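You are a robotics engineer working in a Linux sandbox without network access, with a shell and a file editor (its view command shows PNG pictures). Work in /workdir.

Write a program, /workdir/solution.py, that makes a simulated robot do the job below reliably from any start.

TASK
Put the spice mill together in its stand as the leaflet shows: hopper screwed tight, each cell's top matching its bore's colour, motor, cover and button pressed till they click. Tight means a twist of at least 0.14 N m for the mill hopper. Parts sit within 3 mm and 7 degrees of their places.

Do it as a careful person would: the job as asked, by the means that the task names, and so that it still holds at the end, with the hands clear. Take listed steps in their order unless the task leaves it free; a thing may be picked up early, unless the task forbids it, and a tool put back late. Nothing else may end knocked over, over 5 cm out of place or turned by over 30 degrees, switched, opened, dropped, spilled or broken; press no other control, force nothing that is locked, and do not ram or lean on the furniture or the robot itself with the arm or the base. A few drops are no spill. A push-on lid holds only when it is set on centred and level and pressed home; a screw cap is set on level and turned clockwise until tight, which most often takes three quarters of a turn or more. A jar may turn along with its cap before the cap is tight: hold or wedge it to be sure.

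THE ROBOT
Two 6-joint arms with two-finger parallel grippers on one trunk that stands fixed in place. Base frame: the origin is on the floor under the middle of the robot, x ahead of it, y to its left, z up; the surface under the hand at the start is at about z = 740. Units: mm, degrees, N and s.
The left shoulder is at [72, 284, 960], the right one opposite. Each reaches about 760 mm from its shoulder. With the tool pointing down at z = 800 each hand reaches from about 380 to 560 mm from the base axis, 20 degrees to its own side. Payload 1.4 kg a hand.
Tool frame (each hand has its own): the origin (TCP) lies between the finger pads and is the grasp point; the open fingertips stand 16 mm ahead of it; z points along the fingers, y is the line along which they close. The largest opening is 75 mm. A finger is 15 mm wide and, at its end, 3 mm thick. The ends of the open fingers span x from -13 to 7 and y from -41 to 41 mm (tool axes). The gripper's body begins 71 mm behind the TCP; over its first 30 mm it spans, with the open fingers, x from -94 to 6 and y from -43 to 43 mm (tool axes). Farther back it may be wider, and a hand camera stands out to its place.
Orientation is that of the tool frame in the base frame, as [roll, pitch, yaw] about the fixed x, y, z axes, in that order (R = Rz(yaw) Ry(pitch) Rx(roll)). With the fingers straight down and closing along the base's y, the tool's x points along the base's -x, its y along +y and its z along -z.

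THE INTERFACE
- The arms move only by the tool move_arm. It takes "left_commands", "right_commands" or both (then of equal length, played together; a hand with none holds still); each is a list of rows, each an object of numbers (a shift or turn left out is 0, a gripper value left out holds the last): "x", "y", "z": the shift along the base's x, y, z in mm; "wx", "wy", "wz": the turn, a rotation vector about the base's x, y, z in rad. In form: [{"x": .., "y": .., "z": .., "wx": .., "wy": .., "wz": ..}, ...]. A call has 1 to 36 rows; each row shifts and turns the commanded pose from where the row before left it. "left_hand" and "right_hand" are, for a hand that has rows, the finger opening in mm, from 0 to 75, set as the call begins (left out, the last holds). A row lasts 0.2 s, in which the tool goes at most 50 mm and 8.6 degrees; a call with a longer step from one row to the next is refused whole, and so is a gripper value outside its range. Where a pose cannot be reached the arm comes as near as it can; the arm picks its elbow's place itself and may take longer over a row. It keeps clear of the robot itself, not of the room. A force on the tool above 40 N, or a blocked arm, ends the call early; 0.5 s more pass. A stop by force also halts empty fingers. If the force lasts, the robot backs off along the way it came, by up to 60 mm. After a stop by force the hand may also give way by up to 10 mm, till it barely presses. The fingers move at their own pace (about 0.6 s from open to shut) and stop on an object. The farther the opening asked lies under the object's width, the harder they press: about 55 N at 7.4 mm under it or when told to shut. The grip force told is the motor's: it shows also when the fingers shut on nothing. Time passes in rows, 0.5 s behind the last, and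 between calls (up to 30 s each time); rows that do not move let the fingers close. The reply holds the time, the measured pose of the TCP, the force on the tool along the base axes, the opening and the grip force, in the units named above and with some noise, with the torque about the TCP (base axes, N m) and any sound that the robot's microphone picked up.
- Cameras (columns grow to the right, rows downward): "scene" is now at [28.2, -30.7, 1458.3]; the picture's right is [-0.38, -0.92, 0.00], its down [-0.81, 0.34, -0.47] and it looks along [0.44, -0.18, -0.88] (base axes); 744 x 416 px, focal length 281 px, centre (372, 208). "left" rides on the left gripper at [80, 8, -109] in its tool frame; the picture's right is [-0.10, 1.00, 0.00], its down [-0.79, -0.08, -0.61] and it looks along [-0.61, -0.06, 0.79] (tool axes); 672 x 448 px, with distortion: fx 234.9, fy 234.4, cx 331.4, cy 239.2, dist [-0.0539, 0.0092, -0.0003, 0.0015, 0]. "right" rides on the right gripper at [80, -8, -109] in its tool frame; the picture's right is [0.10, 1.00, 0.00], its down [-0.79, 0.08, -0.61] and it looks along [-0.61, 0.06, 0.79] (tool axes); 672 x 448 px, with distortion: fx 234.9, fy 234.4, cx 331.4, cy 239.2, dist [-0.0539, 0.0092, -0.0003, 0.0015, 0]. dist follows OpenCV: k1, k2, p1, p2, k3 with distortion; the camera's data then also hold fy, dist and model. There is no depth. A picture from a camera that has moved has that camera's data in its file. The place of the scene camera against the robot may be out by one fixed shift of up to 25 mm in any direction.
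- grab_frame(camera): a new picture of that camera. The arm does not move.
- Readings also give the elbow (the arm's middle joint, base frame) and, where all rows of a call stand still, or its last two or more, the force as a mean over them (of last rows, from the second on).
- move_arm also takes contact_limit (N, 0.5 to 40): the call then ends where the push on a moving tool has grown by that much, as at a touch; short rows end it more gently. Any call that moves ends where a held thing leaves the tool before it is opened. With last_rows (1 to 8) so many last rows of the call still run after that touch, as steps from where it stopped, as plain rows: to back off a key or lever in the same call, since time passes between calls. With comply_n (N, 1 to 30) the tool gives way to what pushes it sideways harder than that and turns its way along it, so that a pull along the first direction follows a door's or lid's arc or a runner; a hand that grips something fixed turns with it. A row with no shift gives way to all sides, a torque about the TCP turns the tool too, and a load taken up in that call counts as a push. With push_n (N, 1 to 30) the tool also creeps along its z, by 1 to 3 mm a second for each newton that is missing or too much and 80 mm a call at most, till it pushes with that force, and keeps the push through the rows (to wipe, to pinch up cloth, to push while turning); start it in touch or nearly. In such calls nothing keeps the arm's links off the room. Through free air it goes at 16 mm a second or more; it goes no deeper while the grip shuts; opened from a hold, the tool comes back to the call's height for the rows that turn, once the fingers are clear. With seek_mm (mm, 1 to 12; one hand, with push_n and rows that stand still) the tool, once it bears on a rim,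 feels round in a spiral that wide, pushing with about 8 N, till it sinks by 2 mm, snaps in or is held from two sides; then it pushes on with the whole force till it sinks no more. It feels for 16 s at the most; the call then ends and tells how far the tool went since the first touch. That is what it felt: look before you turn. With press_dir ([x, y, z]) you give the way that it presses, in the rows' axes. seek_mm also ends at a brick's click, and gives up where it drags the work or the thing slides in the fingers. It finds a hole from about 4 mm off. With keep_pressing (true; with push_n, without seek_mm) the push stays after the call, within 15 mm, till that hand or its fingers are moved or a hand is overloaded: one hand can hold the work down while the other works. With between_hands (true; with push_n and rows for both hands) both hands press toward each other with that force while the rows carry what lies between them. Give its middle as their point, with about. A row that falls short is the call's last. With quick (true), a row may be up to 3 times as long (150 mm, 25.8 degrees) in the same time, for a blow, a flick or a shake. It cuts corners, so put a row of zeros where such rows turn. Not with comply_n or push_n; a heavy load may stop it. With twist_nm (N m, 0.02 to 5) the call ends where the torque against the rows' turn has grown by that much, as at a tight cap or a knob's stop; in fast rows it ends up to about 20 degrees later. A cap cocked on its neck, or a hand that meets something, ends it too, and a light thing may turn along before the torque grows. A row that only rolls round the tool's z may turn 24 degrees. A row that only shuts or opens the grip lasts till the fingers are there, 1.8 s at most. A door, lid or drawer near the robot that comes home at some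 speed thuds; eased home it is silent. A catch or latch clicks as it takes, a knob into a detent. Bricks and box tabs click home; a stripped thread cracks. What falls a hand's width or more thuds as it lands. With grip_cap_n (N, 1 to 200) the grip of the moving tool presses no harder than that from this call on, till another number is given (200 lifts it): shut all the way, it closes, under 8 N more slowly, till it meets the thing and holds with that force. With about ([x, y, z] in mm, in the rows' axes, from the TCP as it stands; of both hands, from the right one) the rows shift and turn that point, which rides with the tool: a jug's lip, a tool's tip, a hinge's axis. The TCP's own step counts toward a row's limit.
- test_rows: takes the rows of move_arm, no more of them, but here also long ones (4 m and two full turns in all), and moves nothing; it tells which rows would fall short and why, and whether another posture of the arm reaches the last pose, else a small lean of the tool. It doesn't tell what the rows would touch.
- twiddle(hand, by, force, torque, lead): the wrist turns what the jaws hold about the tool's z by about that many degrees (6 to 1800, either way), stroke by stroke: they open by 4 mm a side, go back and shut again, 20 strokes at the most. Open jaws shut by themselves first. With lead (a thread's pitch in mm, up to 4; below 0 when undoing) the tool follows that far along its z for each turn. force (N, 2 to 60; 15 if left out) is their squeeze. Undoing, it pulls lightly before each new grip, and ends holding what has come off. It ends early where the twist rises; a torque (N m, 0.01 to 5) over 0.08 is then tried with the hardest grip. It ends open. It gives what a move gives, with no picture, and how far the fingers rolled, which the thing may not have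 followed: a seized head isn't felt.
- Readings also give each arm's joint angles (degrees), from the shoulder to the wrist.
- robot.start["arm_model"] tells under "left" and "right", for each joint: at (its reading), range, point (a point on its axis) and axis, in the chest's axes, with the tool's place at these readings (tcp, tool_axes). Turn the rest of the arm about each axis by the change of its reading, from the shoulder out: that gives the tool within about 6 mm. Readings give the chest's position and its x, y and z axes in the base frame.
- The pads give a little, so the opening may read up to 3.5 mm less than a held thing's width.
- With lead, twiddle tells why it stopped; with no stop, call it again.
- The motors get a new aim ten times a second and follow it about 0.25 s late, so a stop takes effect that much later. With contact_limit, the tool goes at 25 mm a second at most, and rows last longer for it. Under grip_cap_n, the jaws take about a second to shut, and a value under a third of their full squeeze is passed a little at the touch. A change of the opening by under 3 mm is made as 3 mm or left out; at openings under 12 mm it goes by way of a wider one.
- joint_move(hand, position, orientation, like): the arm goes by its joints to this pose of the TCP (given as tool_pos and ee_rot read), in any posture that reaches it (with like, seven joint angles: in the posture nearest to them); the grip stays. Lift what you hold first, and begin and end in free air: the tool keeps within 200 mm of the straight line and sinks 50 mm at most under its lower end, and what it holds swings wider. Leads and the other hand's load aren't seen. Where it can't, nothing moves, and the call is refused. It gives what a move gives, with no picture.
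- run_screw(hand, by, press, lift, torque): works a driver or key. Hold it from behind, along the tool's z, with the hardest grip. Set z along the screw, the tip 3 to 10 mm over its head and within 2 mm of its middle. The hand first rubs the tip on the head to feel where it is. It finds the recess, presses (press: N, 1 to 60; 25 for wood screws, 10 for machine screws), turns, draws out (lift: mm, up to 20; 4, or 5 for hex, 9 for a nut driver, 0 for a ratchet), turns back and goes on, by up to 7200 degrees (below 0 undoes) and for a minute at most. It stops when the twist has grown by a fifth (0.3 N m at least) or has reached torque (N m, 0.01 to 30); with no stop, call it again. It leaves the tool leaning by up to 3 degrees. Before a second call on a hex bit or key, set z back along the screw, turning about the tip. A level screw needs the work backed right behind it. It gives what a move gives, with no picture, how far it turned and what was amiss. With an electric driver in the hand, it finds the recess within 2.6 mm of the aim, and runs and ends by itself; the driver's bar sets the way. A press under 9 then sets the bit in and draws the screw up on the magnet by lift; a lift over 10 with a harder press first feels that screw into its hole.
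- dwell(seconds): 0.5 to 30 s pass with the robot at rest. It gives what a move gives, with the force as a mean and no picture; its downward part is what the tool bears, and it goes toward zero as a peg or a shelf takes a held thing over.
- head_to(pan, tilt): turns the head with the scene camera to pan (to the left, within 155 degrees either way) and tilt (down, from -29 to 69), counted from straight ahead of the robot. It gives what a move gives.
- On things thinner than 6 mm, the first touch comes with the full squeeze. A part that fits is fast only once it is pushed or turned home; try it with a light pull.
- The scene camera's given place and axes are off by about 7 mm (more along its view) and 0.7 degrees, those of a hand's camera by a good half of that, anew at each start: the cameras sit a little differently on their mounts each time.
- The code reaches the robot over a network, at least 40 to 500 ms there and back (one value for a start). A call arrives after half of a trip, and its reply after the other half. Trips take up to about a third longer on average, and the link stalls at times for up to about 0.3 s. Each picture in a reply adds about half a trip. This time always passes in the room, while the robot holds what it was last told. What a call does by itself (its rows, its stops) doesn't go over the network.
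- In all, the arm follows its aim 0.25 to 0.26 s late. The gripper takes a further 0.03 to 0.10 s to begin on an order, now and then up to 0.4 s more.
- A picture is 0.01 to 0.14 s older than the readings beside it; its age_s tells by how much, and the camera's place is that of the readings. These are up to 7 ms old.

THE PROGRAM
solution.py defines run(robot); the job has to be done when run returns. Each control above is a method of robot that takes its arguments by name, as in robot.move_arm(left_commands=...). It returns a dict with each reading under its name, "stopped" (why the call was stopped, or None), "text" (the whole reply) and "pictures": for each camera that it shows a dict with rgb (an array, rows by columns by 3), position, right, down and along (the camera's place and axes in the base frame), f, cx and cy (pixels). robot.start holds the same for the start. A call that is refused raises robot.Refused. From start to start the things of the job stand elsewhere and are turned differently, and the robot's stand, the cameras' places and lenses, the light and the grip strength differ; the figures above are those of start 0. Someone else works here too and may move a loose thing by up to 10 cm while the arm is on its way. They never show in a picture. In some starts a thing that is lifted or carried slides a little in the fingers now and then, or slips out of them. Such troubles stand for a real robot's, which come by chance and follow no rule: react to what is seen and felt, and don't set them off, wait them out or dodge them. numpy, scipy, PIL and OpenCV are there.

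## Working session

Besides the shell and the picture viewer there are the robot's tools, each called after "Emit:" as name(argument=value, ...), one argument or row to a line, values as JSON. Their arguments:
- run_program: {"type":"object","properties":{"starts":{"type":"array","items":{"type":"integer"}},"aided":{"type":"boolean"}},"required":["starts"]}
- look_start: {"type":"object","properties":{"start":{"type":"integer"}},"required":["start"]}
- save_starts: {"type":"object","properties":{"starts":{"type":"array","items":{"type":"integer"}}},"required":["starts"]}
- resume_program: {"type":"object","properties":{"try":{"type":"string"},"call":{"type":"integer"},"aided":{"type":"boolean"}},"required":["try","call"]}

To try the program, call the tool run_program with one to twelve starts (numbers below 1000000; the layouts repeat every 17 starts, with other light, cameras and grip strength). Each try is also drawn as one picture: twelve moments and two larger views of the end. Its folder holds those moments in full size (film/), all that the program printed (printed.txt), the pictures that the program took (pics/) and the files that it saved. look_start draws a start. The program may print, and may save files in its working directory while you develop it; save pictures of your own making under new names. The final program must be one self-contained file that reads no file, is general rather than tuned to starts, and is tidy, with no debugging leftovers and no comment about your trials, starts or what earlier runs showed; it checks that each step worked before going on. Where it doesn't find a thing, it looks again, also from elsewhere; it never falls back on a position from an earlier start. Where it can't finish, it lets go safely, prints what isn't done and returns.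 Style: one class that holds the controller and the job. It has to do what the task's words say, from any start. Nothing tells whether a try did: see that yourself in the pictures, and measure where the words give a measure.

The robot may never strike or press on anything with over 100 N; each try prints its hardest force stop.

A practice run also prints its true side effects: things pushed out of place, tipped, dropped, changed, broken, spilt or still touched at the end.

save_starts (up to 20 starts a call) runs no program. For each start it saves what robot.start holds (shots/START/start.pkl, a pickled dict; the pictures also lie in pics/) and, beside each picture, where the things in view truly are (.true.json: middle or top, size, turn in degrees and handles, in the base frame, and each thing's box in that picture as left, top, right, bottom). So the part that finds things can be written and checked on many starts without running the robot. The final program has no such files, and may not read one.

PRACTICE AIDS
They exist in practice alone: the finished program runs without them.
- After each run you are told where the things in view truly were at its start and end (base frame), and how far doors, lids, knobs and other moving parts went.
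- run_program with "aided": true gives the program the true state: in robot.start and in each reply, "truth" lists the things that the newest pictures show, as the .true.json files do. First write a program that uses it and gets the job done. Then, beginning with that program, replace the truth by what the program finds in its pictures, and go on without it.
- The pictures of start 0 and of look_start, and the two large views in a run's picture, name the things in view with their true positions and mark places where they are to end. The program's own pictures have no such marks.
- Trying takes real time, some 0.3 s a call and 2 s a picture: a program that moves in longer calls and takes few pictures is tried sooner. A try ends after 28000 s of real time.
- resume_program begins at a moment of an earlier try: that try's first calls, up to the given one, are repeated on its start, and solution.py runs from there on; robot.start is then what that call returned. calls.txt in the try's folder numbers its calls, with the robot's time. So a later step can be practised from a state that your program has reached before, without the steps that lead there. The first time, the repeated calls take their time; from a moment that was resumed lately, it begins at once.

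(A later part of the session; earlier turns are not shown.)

View /workdir/runs/002_start2/pics/000_scene.png

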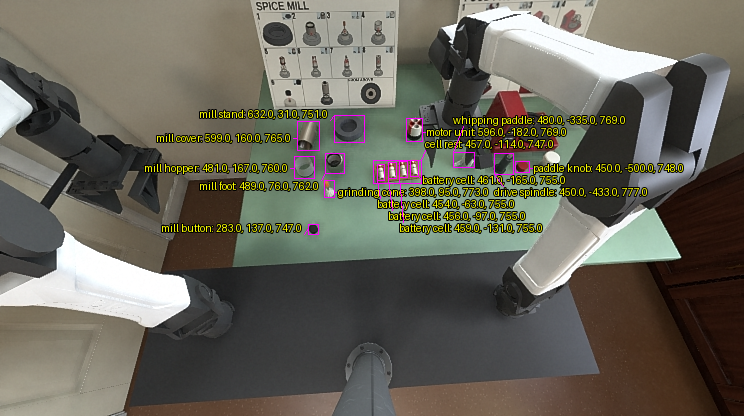

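View /workdir/shots/2/pics/000_right.png

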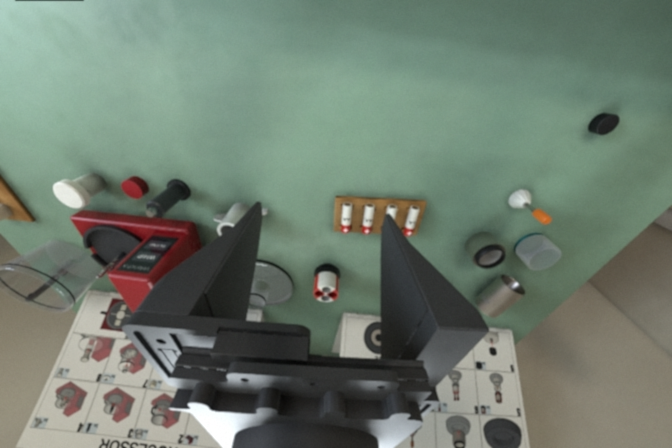

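```bash
cd /workdir; cat > tmp/a.py <<'E'
import pickle,numpy as np
from scipy.spatial.transform import Rotation as R
np.set_printoptions(precision=2,suppress=True,linewidth=200)
def zero(m):
    P=np.array(m['point'],float);A=np.array(m['axis'],float);q=np.array(m['at']);t=np.array(m['tcp']);T=np.array(m['tool_axes']).T
    for i in range(7):
        if np.linalg.norm(A[i])<.5: continue
        r=R.from_rotvec(-A[i]/np.linalg.norm(A[i])*np.radians(q[i])).as_matrix()
        p=P[i].copy()
        for j in range(i+1,7):
            P[j]=p+r@(P[j]-p);A[j]=r@A[j]
        t=p+r@(t-p);T=r@T
    return P,A,t,T
for s in (0,2,5):
    st=pickle.load(open(f'shots/{s}/start.pkl','rb'))
    for h in ('left','right'):
        P,A,t,T=zero(st['arm_model'][h]);print(s,h);print(np.hstack([P,A]));print(t,T.round(3).tolist())
st=pickle.load(open(f'shots/2/start.pkl','rb'))
p=st['pictures']['scene']
for u,v in [(263,108),(396,106),(234,265),(265,70),(680,257)]:
    d=p['along']+p['right']*(u-p['cx'])/p['f']+p['down']*(v-p['cy'])/p['f']
    print(p['position']+d*(740-p['position'][2])/d[2])
for s in range(17):
    st=pickle.load(open(f'shots/{s}/start.pkl','rb'))
    print(s,[ (c,round(p['f'],1),p['cx'],p['cy'],p.get('dist'),p['rgb'].shape) for c,p in st['pictures'].items()], st['pictures']['scene']['position'])
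E
python3 tmp/a.py
```

```text
0 left
[[ 60.   300.   -40.9    0.     0.    -1.  ]
 [ 79.98 299.94   0.    -0.     1.     0.  ]
 [ 79.98 299.94   0.     0.     0.     0.  ]
 [ 80.06 299.98 264.04  -0.     1.    -0.  ]
 [ 20.12 299.95 509.    -0.     1.    -0.  ]
 [-19.35 299.95 582.98  -1.    -0.     0.  ]
 [ 20.15 264.62 583.     0.     1.     0.  ]]
[ 64.16 133.68 583.03] [[1.0, 0.0, -0.0], [-0.0, 0.0, -1.0], [-0.0, 1.0, -0.0]]
0 right
[[  60.   -300.    -40.9     0.      0.      1.  ]
 [  79.96 -299.99    0.     -0.      1.      0.  ]
 [  79.96 -299.99    0.      0.      0.      0.  ]
 [  79.97 -299.94  263.95   -0.      1.      0.  ]
 [  19.87 -299.93  508.97   -0.      1.     -0.  ]
 [ -19.64 -299.99  582.96    1.     -0.      0.  ]
 [  19.84 -264.68  583.04   -0.      1.      0.  ]]
[  63.79 -133.7   583.02] [[1.0, -0.0, -0.0], [0.0, 0.0, 1.0], [-0.0, -1.0, 0.0]]
2 left
[[ 60.   300.   -40.9    0.     0.    -1.  ]
 [ 79.96 299.96   0.     0.     1.     0.  ]
 [ 79.96 299.96   0.     0.     0.     0.  ]
 [ 80.   299.91 263.98   0.     1.     0.  ]
 [ 20.   299.97 508.98   0.     1.     0.  ]
 [-19.45 299.97 582.95  -1.     0.     0.  ]
 [ 20.06 264.63 582.95   0.     1.     0.  ]]
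[ 64.05 133.69 583.02] [[1.0, 0.0, -0.0], [-0.0, -0.0, -1.0], [-0.0, 1.0, -0.0]]
2 right
[[  60.   -300.    -40.9     0.      0.      1.  ]
 [  80.02 -300.      0.     -0.      1.      0.  ]
 [  80.02 -300.      0.      0.      0.      0.  ]
 [  80.02 -299.97  263.96   -0.      1.      0.  ]
 [  20.05 -299.96  508.96   -0.      1.      0.  ]
 [ -19.47 -300.02  582.88    1.      0.     -0.  ]
 [  20.07 -264.63  582.85    0.      1.      0.  ]]
[  64.03 -133.69  582.87] [[1.0, -0.0, 0.0], [0.0, -0.0, 1.0], [-0.0, -1.0, 0.0]]
5 left
[[ 60.   300.   -40.9    0.     0.    -1.  ]
 [ 80.01 300.02   0.     0.     1.     0.  ]
 [ 80.01 300.02   0.     0.     0.     0.  ]
 [ 79.97 299.97 263.97   0.     1.     0.  ]
 [ 19.98 299.95 509.01   0.     1.     0.  ]
 [-19.53 300.   582.96  -1.     0.     0.  ]
 [ 20.03 264.64 582.94   0.     1.     0.  ]]
[ 63.98 133.7  582.93] [[1.0, 0.0, -0.0], [-0.0, -0.0, -1.0], [-0.0, 1.0, -0.0]]
5 right
[[  60.   -300.    -40.9     0.      0.      1.  ]
 [  79.96 -300.01    0.      0.      1.      0.  ]
 [  79.96 -300.01    0.      0.      0.      0.  ]
 [  80.02 -300.01  264.05    0.      1.     -0.  ]
 [  20.05 -299.95  509.01    0.      1.     -0.  ]
 [ -19.47 -299.95  583.01    1.     -0.      0.  ]
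 [  20.08 -264.65  583.06    0.      1.     -0.  ]]
[  64.09 -133.61  583.05] [[1.0, 0.0, 0.0], [-0.0, -0.0, 1.0], [0.0, -1.0, -0.0]]
[763.82 334.44 740.  ]
[ 741.15 -139.54  740.  ]
[204.54 355.84 740.  ]
[959.26 346.37 740.  ]
[ 144.22 -855.65  740.  ]
0 [('scene', 280.6, 372.0, 208.0, None, (416, 744, 3)), ('right', 234.9, 331.4, 239.2, array([-0.05,  0.01, -0.  ,  0.  ,  0.  ]), (448, 672, 3)), ('left', 234.9, 331.4, 239.2, array([-0.05,  0.01, -0.  ,  0.  ,  0.  ]), (448, 672, 3))] [  28.2  -30.7 1458.3]
1 [('scene', 279.4, 372.0, 208.0, None, (416, 744, 3)), ('right', 234.9, 331.4, 239.2, array([-0.05,  0.01, -0.  ,  0.  ,  0.  ]), (448, 672, 3)), ('left', 234.9, 331.4, 239.2, array([-0.05,  0.01, -0.  ,  0.  ,  0.  ]), (448, 672, 3))] [  47.6   29.5 1476.5]
2 [('scene', 264.4, 372.0, 208.0, None, (416, 744, 3)), ('right', 234.9, 331.4, 239.2, array([-0.05,  0.01, -0.  ,  0.  ,  0.  ]), (448, 672, 3)), ('left', 234.9, 331.4, 239.2, array([-0.05,  0.01, -0.  ,  0.  ,  0.  ]), (448, 672, 3))] [  27.2   -5.  1453. ]
3 [('scene', 284.8, 372.0, 208.0, None, (416, 744, 3)), ('right', 234.9, 331.4, 239.2, array([-0.05,  0.01, -0.  ,  0.  ,  0.  ]), (448, 672, 3)), ('left', 234.9, 331.4, 239.2, array([-0.05,  0.01, -0.  ,  0.  ,  0.  ]), (448, 672, 3))] [  19.6   41.5 1456.1]
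4 [('scene', 269.1, 372.0, 208.0, None, (416, 744, 3)), ('right', 234.9, 331.4, 239.2, array([-0.05,  0.01, -0.  ,  0.  ,  0.  ]), (448, 672, 3)), ('left', 234.9, 331.4, 239.2, array([-0.05,  0.01, -0.  ,  0.  ,  0.  ]), (448, 672, 3))] [  49.2   14.1 1474.3]
5 [('scene', 308.8, 372.0, 208.0, None, (416, 744, 3)), ('right', 234.9, 331.4, 239.2, array([-0.05,  0.01, -0.  ,  0.  ,  0.  ]), (448, 672, 3)), ('left', 234.9, 331.4, 239.2, array([-0.05,  0.01, -0.  ,  0.  ,  0.  ]), (448, 672, 3))] [  38.1    8.6 1461.9]
6 [('scene', 324.0, 372.0, 208.0, None, (416, 744, 3)), ('right', 234.9, 331.4, 239.2, array([-0.05,  0.01, -0.  ,  0.  ,  0.  ]), (448, 672, 3)), ('left', 234.9, 331.4, 239.2, array([-0.05,  0.01, -0.  ,  0.  ,  0.  ]), (448, 672, 3))] [  37.8    5.5 1461.5]
7 [('scene', 296.5, 372.0, 208.0, None, (416, 744, 3)), ('right', 234.9, 331.4, 239.2, array([-0.05,  0.01, -0.  ,  0.  ,  0.  ]), (448, 672, 3)), ('left', 234.9, 331.4, 239.2, array([-0.05,  0.01, -0.  ,  0.  ,  0.  ]), (448, 672, 3))] [  37.2   -4.5 1460.9]
8 [('scene', 300.8, 372.0, 208.0, None, (416, 744, 3)), ('right', 234.9, 331.4, 239.2, array([-0.05,  0.01, -0.  ,  0.  ,  0.  ]), (448, 672, 3)), ('left', 234.9, 331.4, 239.2, array([-0.05,  0.01, -0.  ,  0.  ,  0.  ]), (448, 672, 3))] [  40.9    8.4 1464.7]
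9 [('scene', 279.2, 372.0, 208.0, None, (416, 744, 3)), ('right', 234.9, 331.4, 239.2, array([-0.05,  0.01, -0.  ,  0.  ,  0.  ]), (448, 672, 3)), ('left', 234.9, 331.4, 239.2, array([-0.05,  0.01, -0.  ,  0.  ,  0.  ]), (448, 672, 3))] [  40.8    8.4 1464.5]
10 [('scene', 254.5, 372.0, 208.0, None, (416, 744, 3)), ('right', 234.9, 331.4, 239.2, array([-0.05,  0.01, -0.  ,  0.  ,  0.  ]), (448, 672, 3)), ('left', 234.9, 331.4, 239.2, array([-0.05,  0.01, -0.  ,  0.  ,  0.  ]), (448, 672, 3))] [  46.3  -17.3 1471.5]
11 [('scene', 324.1, 372.0, 208.0, None, (416, 744, 3)), ('right', 234.9, 331.4, 239.2, array([-0.05,  0.01, -0.  ,  0.  ,  0.  ]), (448, 672, 3)), ('left', 234.9, 331.4, 239.2, array([-0.05,  0.01, -0.  ,  0.  ,  0.  ]), (448, 672, 3))] [  34.7  -28.2 1462.9]
12 [('scene', 345.9, 372.0, 208.0, None, (416, 744, 3)), ('right', 234.9, 331.4, 239.2, array([-0.05,  0.01, -0.  ,  0.  ,  0.  ]), (448, 672, 3)), ('left', 234.9, 331.4, 239.2, array([-0.05,  0.01, -0.  ,  0.  ,  0.  ]), (448, 672, 3))] [  40.3    7.6 1463.9]
13 [('scene', 304.2, 372.0, 208.0, None, (416, 744, 3)), ('right', 234.9, 331.4, 239.2, array([-0.05,  0.01, -0.  ,  0.  ,  0.  ]), (448, 672, 3)), ('left', 234.9, 331.4, 239.2, array([-0.05,  0.01, -0.  ,  0.  ,  0.  ]), (448, 672, 3))] [  41.4    9.2 1465.1]
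14 [('scene', 309.6, 372.0, 208.0, None, (416, 744, 3)), ('right', 234.9, 331.4, 239.2, array([-0.05,  0.01, -0.  ,  0.  ,  0.  ]), (448, 672, 3)), ('left', 234.9, 331.4, 239.2, array([-0.05,  0.01, -0.  ,  0.  ,  0.  ]), (448, 672, 3))] [  49.7   23.3 1477. ]
15 [('scene', 304.9, 372.0, 208.0, None, (416, 744, 3)), ('right', 234.9, 331.4, 239.2, array([-0.05,  0.01, -0.  ,  0.  ,  0.  ]), (448, 672, 3)), ('left', 234.9, 331.4, 239.2, array([-0.05,  0.01, -0.  ,  0.  ,  0.  ]), (448, 672, 3))] [  41.    -0.9 1464.3]
16 [('scene', 267.0, 372.0, 208.0, None, (416, 744, 3)), ('right', 234.9, 331.4, 239.2, array([-0.05,  0.01, -0.  ,  0.  ,  0.  ]), (448, 672, 3)), ('left', 234.9, 331.4, 239.2, array([-0.05,  0.01, -0.  ,  0.  ,  0.  ]), (448, 672, 3))] [  37.5   12.  1461.8]
```

```bash
cd /workdir; cat > solution.py <<'E'
import numpy as np, pickle
from scipy.spatial.transform import Rotation as R
def rot(e): return R.from_euler('xyz',e,degrees=True).as_matrix()
def down(yaw,pitch=0):
    return R.from_euler('z',yaw,degrees=True).as_matrix()@R.from_euler('y',-pitch,degrees=True).as_matrix()@np.diag([-1.,1,-1])
class C:
    def __init__(s,robot):
        s.r=robot; s.o=robot.start
        s.cmd={h:(np.array(s.o[h+'_tool_pos']),rot(s.o[h+'_ee_rot'])) for h in('left','right')}
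    def go(s,h,p,M,step=30,**k):
        p0,M0=s.cmd[h]; p=np.array(p,float)
        w=R.from_matrix(M@M0.T).as_rotvec(); d=p-p0
        n=int(max(np.linalg.norm(d)/step,np.linalg.norm(w)/0.12))+1
        rows=[dict(zip(('x','y','z','wx','wy','wz'),map(float,np.r_[d,w]/n)))]*n
        import time; t=time.time()
        s.o=s.r.move_arm(**{h+'_commands':rows},**k)
        s.cmd[h]=(p,M)
        print('cmd',h,p,R.from_matrix(M).as_euler('xyz',degrees=True).round(1),'->',s.o[h+'_tool_pos'],s.o[h+'_ee_rot'],s.o[h+'_joint angles'],s.o['stopped'],list(s.o.get('pictures',{})),round(time.time()-t,2))
        return s.o
def run(robot):
    c=C(robot)
    print([a for a in dir(robot) if not a.startswith('_')])
    o=c.go('left',[450,300,1000],down(0,20))
    print(o['text']); print(o.keys()); print(o.get('truth'))
    for y,z in [(270,1000),(270,900),(150,900),(150,1000),(30,1000),(30,900),(-60,900),(-60,1000)]:
        c.go('left',[700 if z>950 else 680,y,z],down(-5 if y>100 else -25,65))
        o=robot.grab_frame(camera='left')
    print(o['text']); print(o.keys())
E
```

```text
(no output)
```

Emit:
run_program(
  starts=[2],
  aided=true,
)

```text
start 2: the program ran to its end; ended at 24 s after 17 calls; force stops 0; side effects: none; picture: runs/003_start2/film.png
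truly, at the start (base frame, mm): mill stand middle [632.0, 31.0, 751.0], turned -50.0 degrees; mill foot middle [489.0, 76.0, 762.0], turned 12.0 degrees; grinding cone middle [398.0, 95.0, 773.0], turned -33.0 degrees; battery cell middle [454.0, -63.0, 755.0], turned -86.0 degrees; battery cell middle [456.0, -97.0, 755.0], turned -86.0 degrees; battery cell middle [459.0, -131.0, 755.0], turned -86.0 degrees; battery cell middle [461.0, -165.0, 755.0], turned -86.0 degrees; mill hopper middle [481.0, 167.0, 760.0], turned 43.0 degrees; motor unit middle [596.0, -182.0, 769.0], turned -134.0 degrees; mill cover middle [599.0, 160.0, 765.0], turned 168.0 degrees; mill button middle [283.0, 137.0, 747.0], turned -101.0 degrees; cell rest middle [457.0, -114.0, 747.0], turned -86.0 degrees; whipping paddle middle [480.0, -335.0, 769.0], turned -75.0 degrees; drive spindle middle [450.0, -433.0, 777.0], turned -90.0 degrees; paddle knob middle [450.0, -500.0, 748.0], turned 180.0 degrees; processor lid middle [650.0, -315.0, 765.0], turned 180.0 degrees
truly, at the end (base frame, mm): mill stand middle [632.0, 31.0, 751.0], turned -50.0 degrees; mill foot middle [489.0, 76.0, 762.0], turned 12.0 degrees; grinding cone middle [398.0, 95.0, 773.0], turned -33.0 degrees; battery cell middle [454.0, -63.0, 755.0], turned -86.0 degrees; battery cell middle [456.0, -97.0, 755.0], turned -86.0 degrees; battery cell middle [459.0, -131.0, 755.0], turned -86.0 degrees; battery cell middle [461.0, -165.0, 755.0], turned -86.0 degrees; mill hopper middle [481.0, 167.0, 760.0], turned 43.0 degrees; motor unit middle [596.0, -182.0, 769.0], turned -134.0 degrees; mill cover middle [599.0, 160.0, 765.0], turned 168.0 degrees; mill button middle [283.0, 137.0, 747.0], turned -101.0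 degrees; spice mill leaflet middle [823.0, 74.0, 873.0], turned -92.0 degrees; cell rest middle [457.0, -114.0, 747.0], turned -86.0 degrees; whipping paddle middle [480.0, -335.0, 769.0], turned -75.0 degrees; processor lid middle [650.0, -315.0, 765.0], turned 180.0 degrees; drive spindle middle [450.0, -433.0, 777.0], turned -90.0 degrees
entre': [481.0, 167.0, 760.0], 'size': [50.0, 50.0, 40.0], 'yaw': 43.0, 'tilt': 0, 'foot_top_z': [740.0, 780.0]}, {'name': 'motor unit', 'centre': [596.0, -182.0, 769.0], 'size': [49.0, 49.0, 58.0], 'yaw': -134.0, 'tilt': 0, 'foot_top_z': [740.0, 798.0]}, {'name': 'mill cover', 'centre': [599.0, 160.0, 765.0], 'size': [51.0, 51.0, 82.0], 'yaw': 168.0, 'tilt': 90, 'foot_top_z': [740.0, 791.0]}, {'name': 'mill button', 'centre': [283.0, 137.0, 747.0], 'size': [24.0, 24.0, 14.0], 'yaw': -101.0, 'tilt': 0, 'foot_top_z': [740.0, 754.0]}, {'name': 'cell rest', 'centre': [457.0, -114.0, 747.0], 'size': [140.0, 64.0, 14.0], 'yaw': -86.0, 'tilt': 0, 'foot_top_z': [740.0, 754.0]}, {'name': 'whipping paddle', 'centre': [480.0, -335.0, 769.0], 'size': [94.0, 34.0, 58.0], 'yaw': -75.0, 'tilt': 0, 'foot_top_z': [740.0, 798.0]}, {'name': 'drive spindle', 'centre': [450.0, -433.0, 777.0], 'size': [35.0, 35.0, 75.0], 'yaw': -90.0, 'tilt': 0, 'foot_top_z': [740.0, 815.0]}, {'name': 'paddle knob', 'centre': [450.0, -500.0, 748.0], 'size': [32.0, 32.0, 17.0], 'yaw': 180.0, 'tilt': 0, 'foot_top_z': [740.0, 757.0]}, {'name': 'processor lid', 'centre': [650.0, -315.0, 765.0], 'size': [131.0, 131.0, 50.0], 'yaw': 180.0, 'tilt': 0, 'foot_top_z': [740.0, 790.0]}]
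cmd left [ 700.  270. 1000.] [180.  65. 175.] -> [697.4, 271.2, 999.3] [-180.0, 64.7, 175.3] [2.1, 39.6, 0.0, 69.0, 6.7, 87.6, -1.2] None [] 1.42
cmd left [680. 270. 900.] [180.  65. 175.] -> [680.3, 271.2, 902.6] [-180.0, 64.9, 175.2] [2.1, 41.9, 0.0, 88.3, -15.1, 87.5, -1.1] None [] 1.06
cmd left [680. 150. 900.] [180.  65. 175.] -> [680.9, 149.8, 902.7] [179.4, 65.4, 174.3] [15.9, 45.9, 0.0, 81.3, -12.2, 99.8, 4.3] None [] 1.19
cmd left [ 700.  150. 1000.] [180.  65. 175.] -> [700.9, 148.5, 1003.3] [179.5, 65.5, 174.6] [15.4, 45.4, 0.0, 58.9, 10.6, 99.5, 4.2] None [] 1.09
cmd left [ 700.   30. 1000.] [-180.   65.  155.] -> [699.2, 30.6, 1003.9] [-180.0, 65.6, 155.1] [22.4, 58.5, 0.0, 35.0, 21.0, 87.7, -1.0] None [] 1.27
cmd left [680.  30. 900.] [-180.   65.  155.] -> [680.1, 29.2, 897.1] [-180.0, 64.7, 154.6] [23.1, 55.0, 0.0, 65.2, -4.9, 88.0, -1.0] None [] 1.13
cmd left [680. -60. 900.] [-180.   65.  155.] -> [682.0, -60.2, 898.9] [179.8, 65.1, 154.6] [31.2, 69.9, 0.0, 36.3, 8.8, 95.3, 2.4] None [] 1.09
cmd left [ 700.  -60. 1000.] [-180.   65.  155.] -> [687.9, -61.3, 939.9] [-179.8, 66.4, 155.0] [31.0, 74.9, 0.0, 17.8, 21.0, 95.2, 2.4] None [] 0.87
taken
dict_keys(['stopped', 'text', 'taken', 'truth', 'pictures'])
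```

```bash
cd /workdir; ls runs/003_start2 runs/003_start2/*/; head -c 2500 runs/003_start2/printed.txt; cat runs/003_start2/calls.txt | cut -c1-250
```

```text
runs/003_start2:
calls.txt
film
film.png
pics
printed.txt
solution.py

runs/003_start2/film/:
00_0s.png
01_0s.png
02_5s.png
03_5s.png
04_11s.png
05_11s.png
06_16s.png
07_16s.png
08_21s.png
09_21s.png
10_24s.png
11_24s.png

runs/003_start2/pics/:
000_left.json
000_left.png
000_right.json
000_right.png
000_scene.json
000_scene.png
004_left.json
004_left.png
006_left.json
006_left.png
009_left.json
009_left.png
011_left.json
011_left.png
014_left.json
014_left.png
016_left.json
016_left.png
018_left.json
018_left.png
021_left.json
021_left.png
['Refused', 'start']
cmd left [ 450.  300. 1000.] [180.  20. 180.] -> [447.6, 299.4, 999.1] [-179.7, 19.8, 179.5] [-0.1, 17.0, 0.0, 80.5, 62.8, 89.5, -0.5] None [] 1.35
time_s: 2.6
left_tool_pos: [447.6, 299.4, 999.1]
left_ee_rot: [-179.7, 19.8, 179.5]
left_ft_force: [-1.4, -0.3, 0.4]
left_torque: [0.0, 0.0, -0.03]
left_finger_gap: 75.1
left_grip_force: 0.0
left_joint angles: [-0.1, 17.0, 0.0, 80.5, 62.8, 89.5, -0.5]
left_elbow: [157.0, 300.1, 1213.1]
right_tool_pos: [342.6, -196.6, 961.0]
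right_ee_rot: [179.6, 0.2, -179.7]
right_ft_force: [0.4, 0.6, -0.6]
right_torque: [-0.01, 0.01, 0.01]
right_finger_gap: 75.1
right_grip_force: 0.1
right_joint angles: [17.4, 15.2, 0.0, 91.6, 72.9, 89.7, 17.2]
right_elbow: [144.8, -273.1, 1215.1]
left joints allow a turn about the tool's z of: [120.0, -120.0]
chest position: [-0.1, 0.1, 960.1]
chest axes: [[1.0, 0.0, 0.0], [0.0, 1.0, 0.0], [0.0, 0.0, 1.0]]
head pan, tilt: [-3.9, 65.8]
dict_keys(['stopped', 'text', 'time_s', 'left_tool_pos', 'left_ee_rot', 'left_ft_force', 'left_torque', 'left_finger_gap', 'left_grip_force', 'left_joint angles', 'left_elbow', 'right_tool_pos', 'right_ee_rot', 'right_ft_force', 'right_torque', 'right_finger_gap', 'right_grip_force', 'right_joint angles', 'right_elbow', "left joints allow a turn about the tool's z of", 'chest position', 'chest axes', 'head pan, tilt', 'truth', 'pictures'])
[{'name': 'mill stand', 'centre': [632.0, 31.0, 751.0], 'size': [100.0, 100.0, 22.0], 'yaw': -50.0, 'tilt': 0, 'foot_top_z': [740.0, 762.0]}, {'name': 'mill foot', 'centre': [489.0, 76.0, 762.0], 'size': [51.0, 51.0, 44.0], 'yaw': 12.0, 'tilt': 0, 'foot_top_z': [740.0, 784.0]}, {'name': 'grinding cone', 'centre': [398.0, 95.0, 773.0], 'size': [30.0, 30.0, 66.0], 'yaw': -33.0, 'tilt': 0, 'foot_top_z': [740.0, 806.0]}, {'name': 'battery cell', 'centre': [454.0, -63.0, 755.0], 'size': [14.0, 14.0, 50.0], 'yaw': -86.0, 'tilt': 90, 'foot_top_z': [748.0, 762.0]}, {'name': 'battery cell', 'centre': [456.0, -97.0, 755.0], 'size': [14.0, 14.0, 50.0], 'yaw': -86.0, 'tilt': 90, 'foot_top_z': [748.0, 762.0]}, {'name': 'battery cell', 'centre': [459.0, -131.0, 755.0], 'size': [14.0, 14.0, 50.0], 'yaw': -86.0, 'tilt': 90, 'foot_top_z': [748.0, 762.0]}, {'name': 'battery cell', 'centre': [461.0, -165.0, 755.0], 'size': [14.0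, 14.0, 50.0], 'yaw': -86.0, 'tilt': 90, 'foot_top_z': [748.0, 762.0]}, {'name': 'mill hopper', 'centre': [481.0, 167.0, 760.0], 'size': [50.0, 50.0, 40.0], 'yaw': 43.0, 'tilt': 0, 'foot_top_z': [740.1 2.6 s move_arm
2 5.3 s move_arm
3 5.9 s grab_frame
4 7.9 s move_arm
5 8.4 s grab_frame
6 10.5 s move_arm
7 10.9 s grab_frame
8 12.9 s move_arm
9 13.3 s grab_frame
10 15.7 s move_arm
11 16.2 s grab_frame
12 18.3 s move_arm
13 18.7 s grab_frame
14 20.7 s move_arm
15 21.2 s grab_frame
16 22.8 s move_arm
17 23.2 s grab_frame
```

View /workdir/runs/003_start2/film.png

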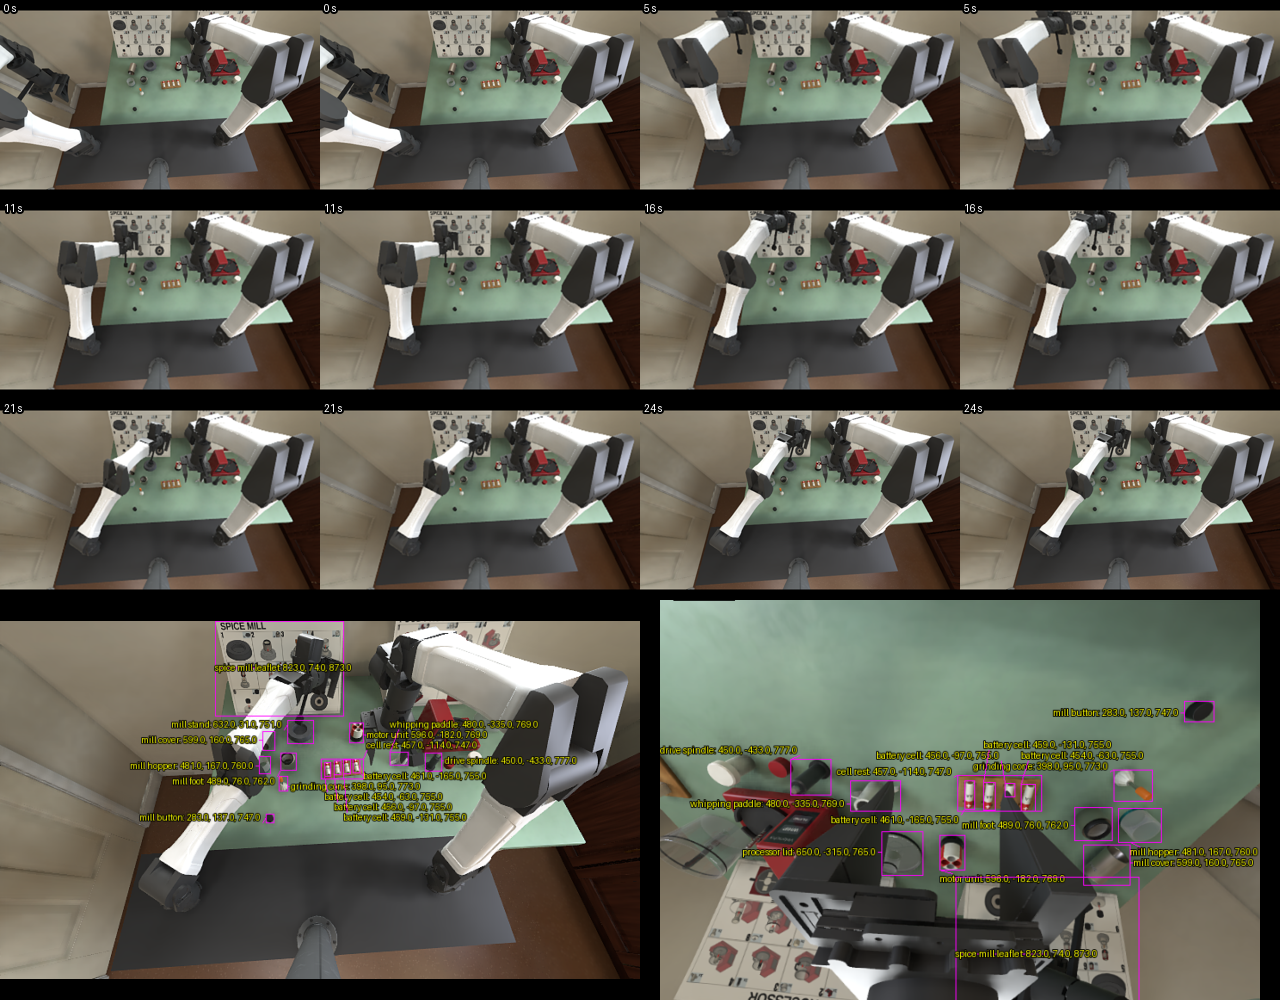

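```bash
cd /workdir; python3 -c "
import cv2,numpy as np
ims=[cv2.imread(f'runs/003_start2/pics/{n}_left.png')[::-1,::-1] for n in ('009','011','014','016')]
cv2.imwrite('tmp/l.png',cv2.resize(np.vstack([np.hstack(ims[:2]),np.hstack(ims[2:])]),None,fx=1.4,fy=1.4,interpolation=cv2.INTER_CUBIC))"
```

```text
(no output)
```

View /workdir/tmp/l.png

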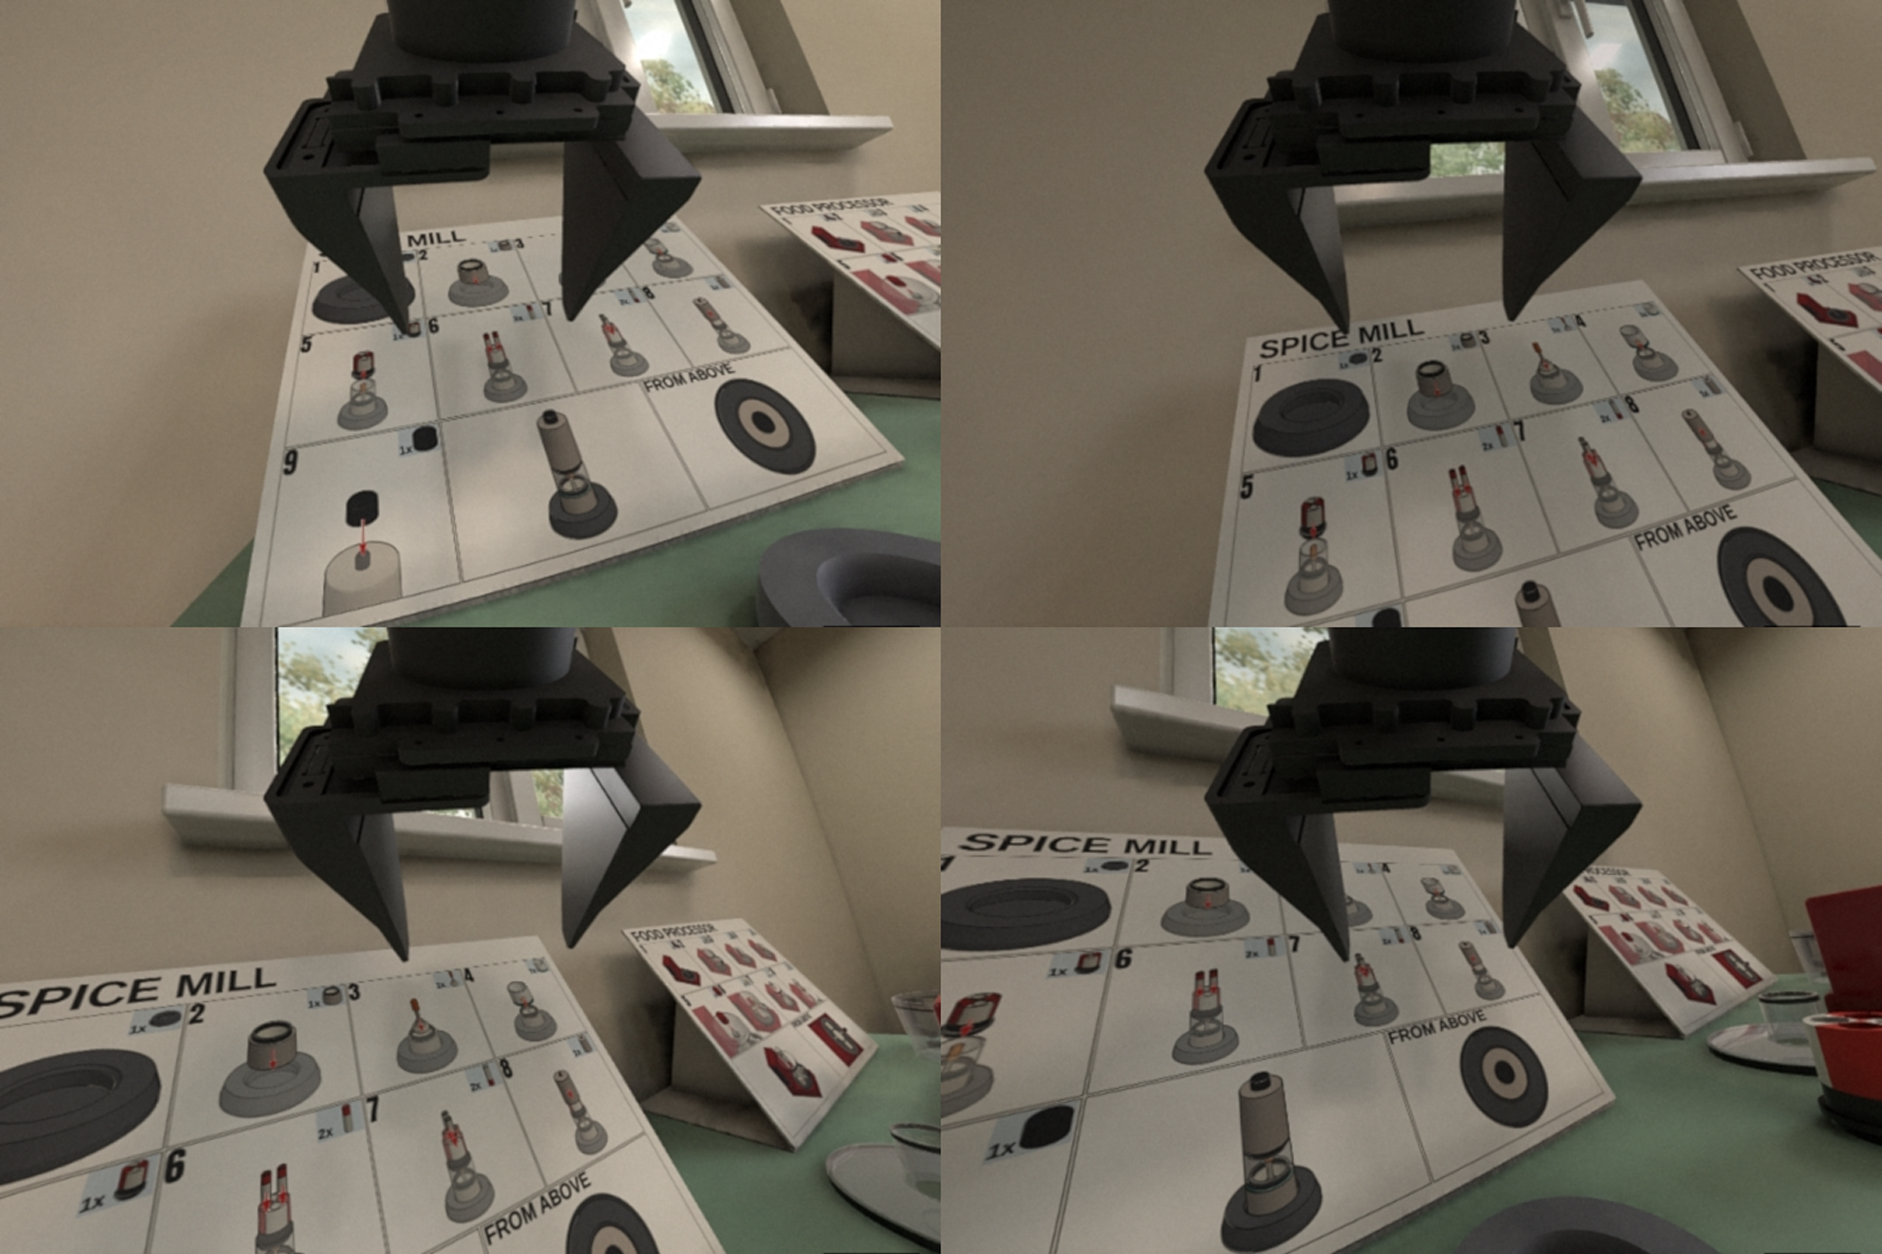

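```bash
cd /workdir; cat > kin.py <<'E'
import numpy as np
from scipy.spatial.transform import Rotation as R
def rot(e): return R.from_euler('xyz',e,degrees=True).as_matrix()
def Rz(a):
    c,s=np.cos(np.radians(a)),np.sin(np.radians(a)); return np.array([[c,-s,0],[s,c,0],[0,0,1.]])
def Ry(a):
    c,s=np.cos(np.radians(a)),np.sin(np.radians(a)); return np.array([[c,0,s],[0,1,0],[-s,0,c]])
def Rx(a):
    c,s=np.cos(np.radians(a)),np.sin(np.radians(a)); return np.array([[1.,0,0],[0,c,-s],[0,s,c]])
def down(yaw,pitch=0,roll=0):
    return Rz(yaw)@Ry(-pitch)@np.diag([-1.,1,-1])@Rz(roll)
LO=np.array([-148,-88,2,-88,2,-118.]);HI=np.array([173,118,175,88,178,118.])
MIR=np.diag([1.,-1,1])
T0=np.array([[1.,0,0],[0,0,1],[0,-1,0]])
def fk_right(q):
    pts=[]
    M=Rz(q[0]); p=np.array([60,-300,960.])+M@[20,0,0]; pts.append(p)
    M=M@Ry(q[1]); p=p+M@[0,0,264]; pts.append(p)
    M=M@Ry(q[2]); p=p+M@[-60,0,245]; pts.append(p)
    M=M@Ry(q[3]); p=p+M@[0,0,74]; pts.append(p)
    M=M@Rx(q[4]); p=p+M@[0,35.35,0]; pts.append(p)
    M=M@Ry(q[5]); p=p+M@[44,130.95,0]
    return p,M@T0,pts
def fk(h,q):
    if h=='right': return fk_right(q)
    p,M,pts=fk_right(q)
    return MIR@p,MIR@M@MIR,[MIR@a for a in pts]
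def ik(h,p,M):
    if h=='left': p=MIR@p; M=MIR@M@MIR
    W=M@T0.T
    c=p-W@[44,166.3,0]-np.array([60,-300,960.])
    q0=np.degrees(np.arctan2(c[1],c[0]))
    B=Rz(-q0)@W   # Ry(a)Rx(q4)Ry(q5)
    q4=np.degrees(np.arccos(np.clip(B[1,1],-1,1)))
    a=np.degrees(np.arctan2(B[0,1],B[2,1]))
    q5=np.degrees(np.arctan2(B[1,0],-B[1,2]))
    r=np.hypot(c[0],c[1])-20-74*np.sin(np.radians(a)); z=c[2]-74*np.cos(np.radians(a))
    L=np.hypot(60,245); d=np.hypot(r,z)
    cs=(d*d-264**2-L*L)/(2*264*L)
    if abs(cs)>1: return None
    e=np.arccos(cs)
    q1=np.degrees(np.arctan2(r,z)-np.arctan2(L*np.sin(e),264+L*np.cos(e)))
    q2=np.degrees(e+np.arctan2(60,245))
    q3=(a-q1-q2+180)%360-180
    return np.array([q0,q1,q2,q3,q4,q5])
def margin(h,p,M):
    q=ik(h,np.array(p,float),M)
    if q is None: return -99
    lo=LO.copy(); lo[2]=13.8
    return min((q-lo).min(),(HI-q).min())
if __name__=='__main__':
    import pickle
    np.set_printoptions(precision=1,suppress=True,linewidth=200)
    for s in (0,2,5):
        st=pickle.load(open(f'shots/{s}/start.pkl','rb'))
        for h in('left','right'):
            q=np.delete(st[h+'_joint angles'],2)
            p,M,_=fk(h,q); print(p,st[h+'_tool_pos'],ik(h,np.array(st[h+'_tool_pos']),rot(st[h+'_ee_rot'])),q)
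    for pitch in (-45,-30,0,20,45,70,90):
        print('pitch',pitch)
        for z in (755,800,850,900,950,1000):
            rs=[r for r in range(100,900,5) if margin('right',[60+r,-300,z],down(0,pitch))>3]
            rs2=[r for r in range(100,900,5) if margin('right',[60+r,-300,z],down(0,pitch,90))>3]
            print('  ',z,(rs[0],rs[-1]) if rs else None,(rs2[0],rs2[-1]) if rs2 else None)
E
python3 kin.py
```

```text
[270.8 -33.8 961.8] [270.6, -34.0, 961.5] [52.5 34.1 64.4 81.3 89.6 52.3] [52.5 34.  64.5 81.2 89.6 52.3]
[ 159.  -538.3  998.8] [159.0, -538.3, 998.9] [-59.    1.1  99.2  79.4  90.2 -58.7] [-59.    1.1  99.2  79.4  90.1 -58.7]
[267.2 453.7 959. ] [267.5, 453.8, 959.3] [-31.2   5.2 103.9  70.9  90.5 -31. ] [-31.2   5.2 104.   70.9  90.5 -31. ]
[ 342.4 -196.9  960.9] [342.5, -196.7, 961.0] [17.4 15.2 91.6 72.9 89.7 17.1] [17.4 15.2 91.6 72.9 89.7 17.2]
[327.2 221.4 960.8] [327.7, 221.1, 961.1] [14.3 10.8 97.  72.1 90.  14. ] [14.2 10.8 97.1 72.1 90.  14. ]
[ 292.4 -413.1  959.3] [291.8, -413.1, 959.4] [-22.1   5.7 103.3  70.8  90.5 -21.8] [-22.    5.8 103.2  70.8  90.5 -21.8]
pitch -45
   755 (100, 270) (100, 290)
   800 (100, 250) (100, 260)
   850 (100, 215) (100, 210)
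   900 (100, 155) (100, 105)
   950 None None
   1000 None None
pitch -30
   755 (100, 350) (100, 375)
   800 (100, 330) (100, 355)
   850 (100, 300) (100, 315)
   900 (100, 245) (100, 245)
   950 None None
   1000 None None
pitch 0
   755 (100, 490) (105, 530)
   800 (100, 485) (100, 525)
   850 (100, 470) (100, 510)
   900 (100, 445) (100, 485)
   950 (100, 405) (100, 445)
   1000 (120, 330) (160, 370)
pitch 20
   755 (155, 575) (190, 615)
   800 (120, 570) (165, 610)
   850 (100, 560) (100, 600)
   900 (100, 540) (100, 585)
   950 (100, 520) (100, 565)
   1000 (100, 490) (105, 540)
pitch 45
   755 (260, 670) (275, 700)
   800 (250, 670) (285, 700)
   850 (200, 665) (260, 700)
   900 (120, 655) (100, 690)
   950 (100, 635) (120, 675)
   1000 (100, 615) (130, 655)
pitch 70
   755 (430, 740) (100, 745)
   800 (380, 745) (100, 750)
   850 (330, 745) (100, 755)
   900 (310, 740) (100, 755)
   950 (205, 730) (150, 755)
   1000 (180, 720) (160, 745)
pitch 90
   755 (595, 750) (105, 730)
   800 (580, 760) (105, 745)
   850 (545, 770) (105, 760)
   900 (485, 775) (105, 770)
   950 (355, 775) (105, 770)
   1000 (315, 765) (345, 770)
```

```bash
cd /workdir; python3 -c "
import cv2,numpy as np
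rows=[]
for h in ('left','right'):
  ims=[]
  for s in range(17):
    im=cv2.imread(f'shots/{s}/pics/000_{h}.png')[170:400,110:530].copy()
    cv2.putText(im,f'{s}{h}',(5,20),0,.6,(0,255,255),1)
    ims.append(im)
  ims+= [np.zeros_like(ims[0])]*3
  cv2.imwrite(f'tmp/h{h}.png',np.vstack([np.hstack(ims[i:i+4]) for i in range(0,20,4)]))
"
```

```text
(no output)
```

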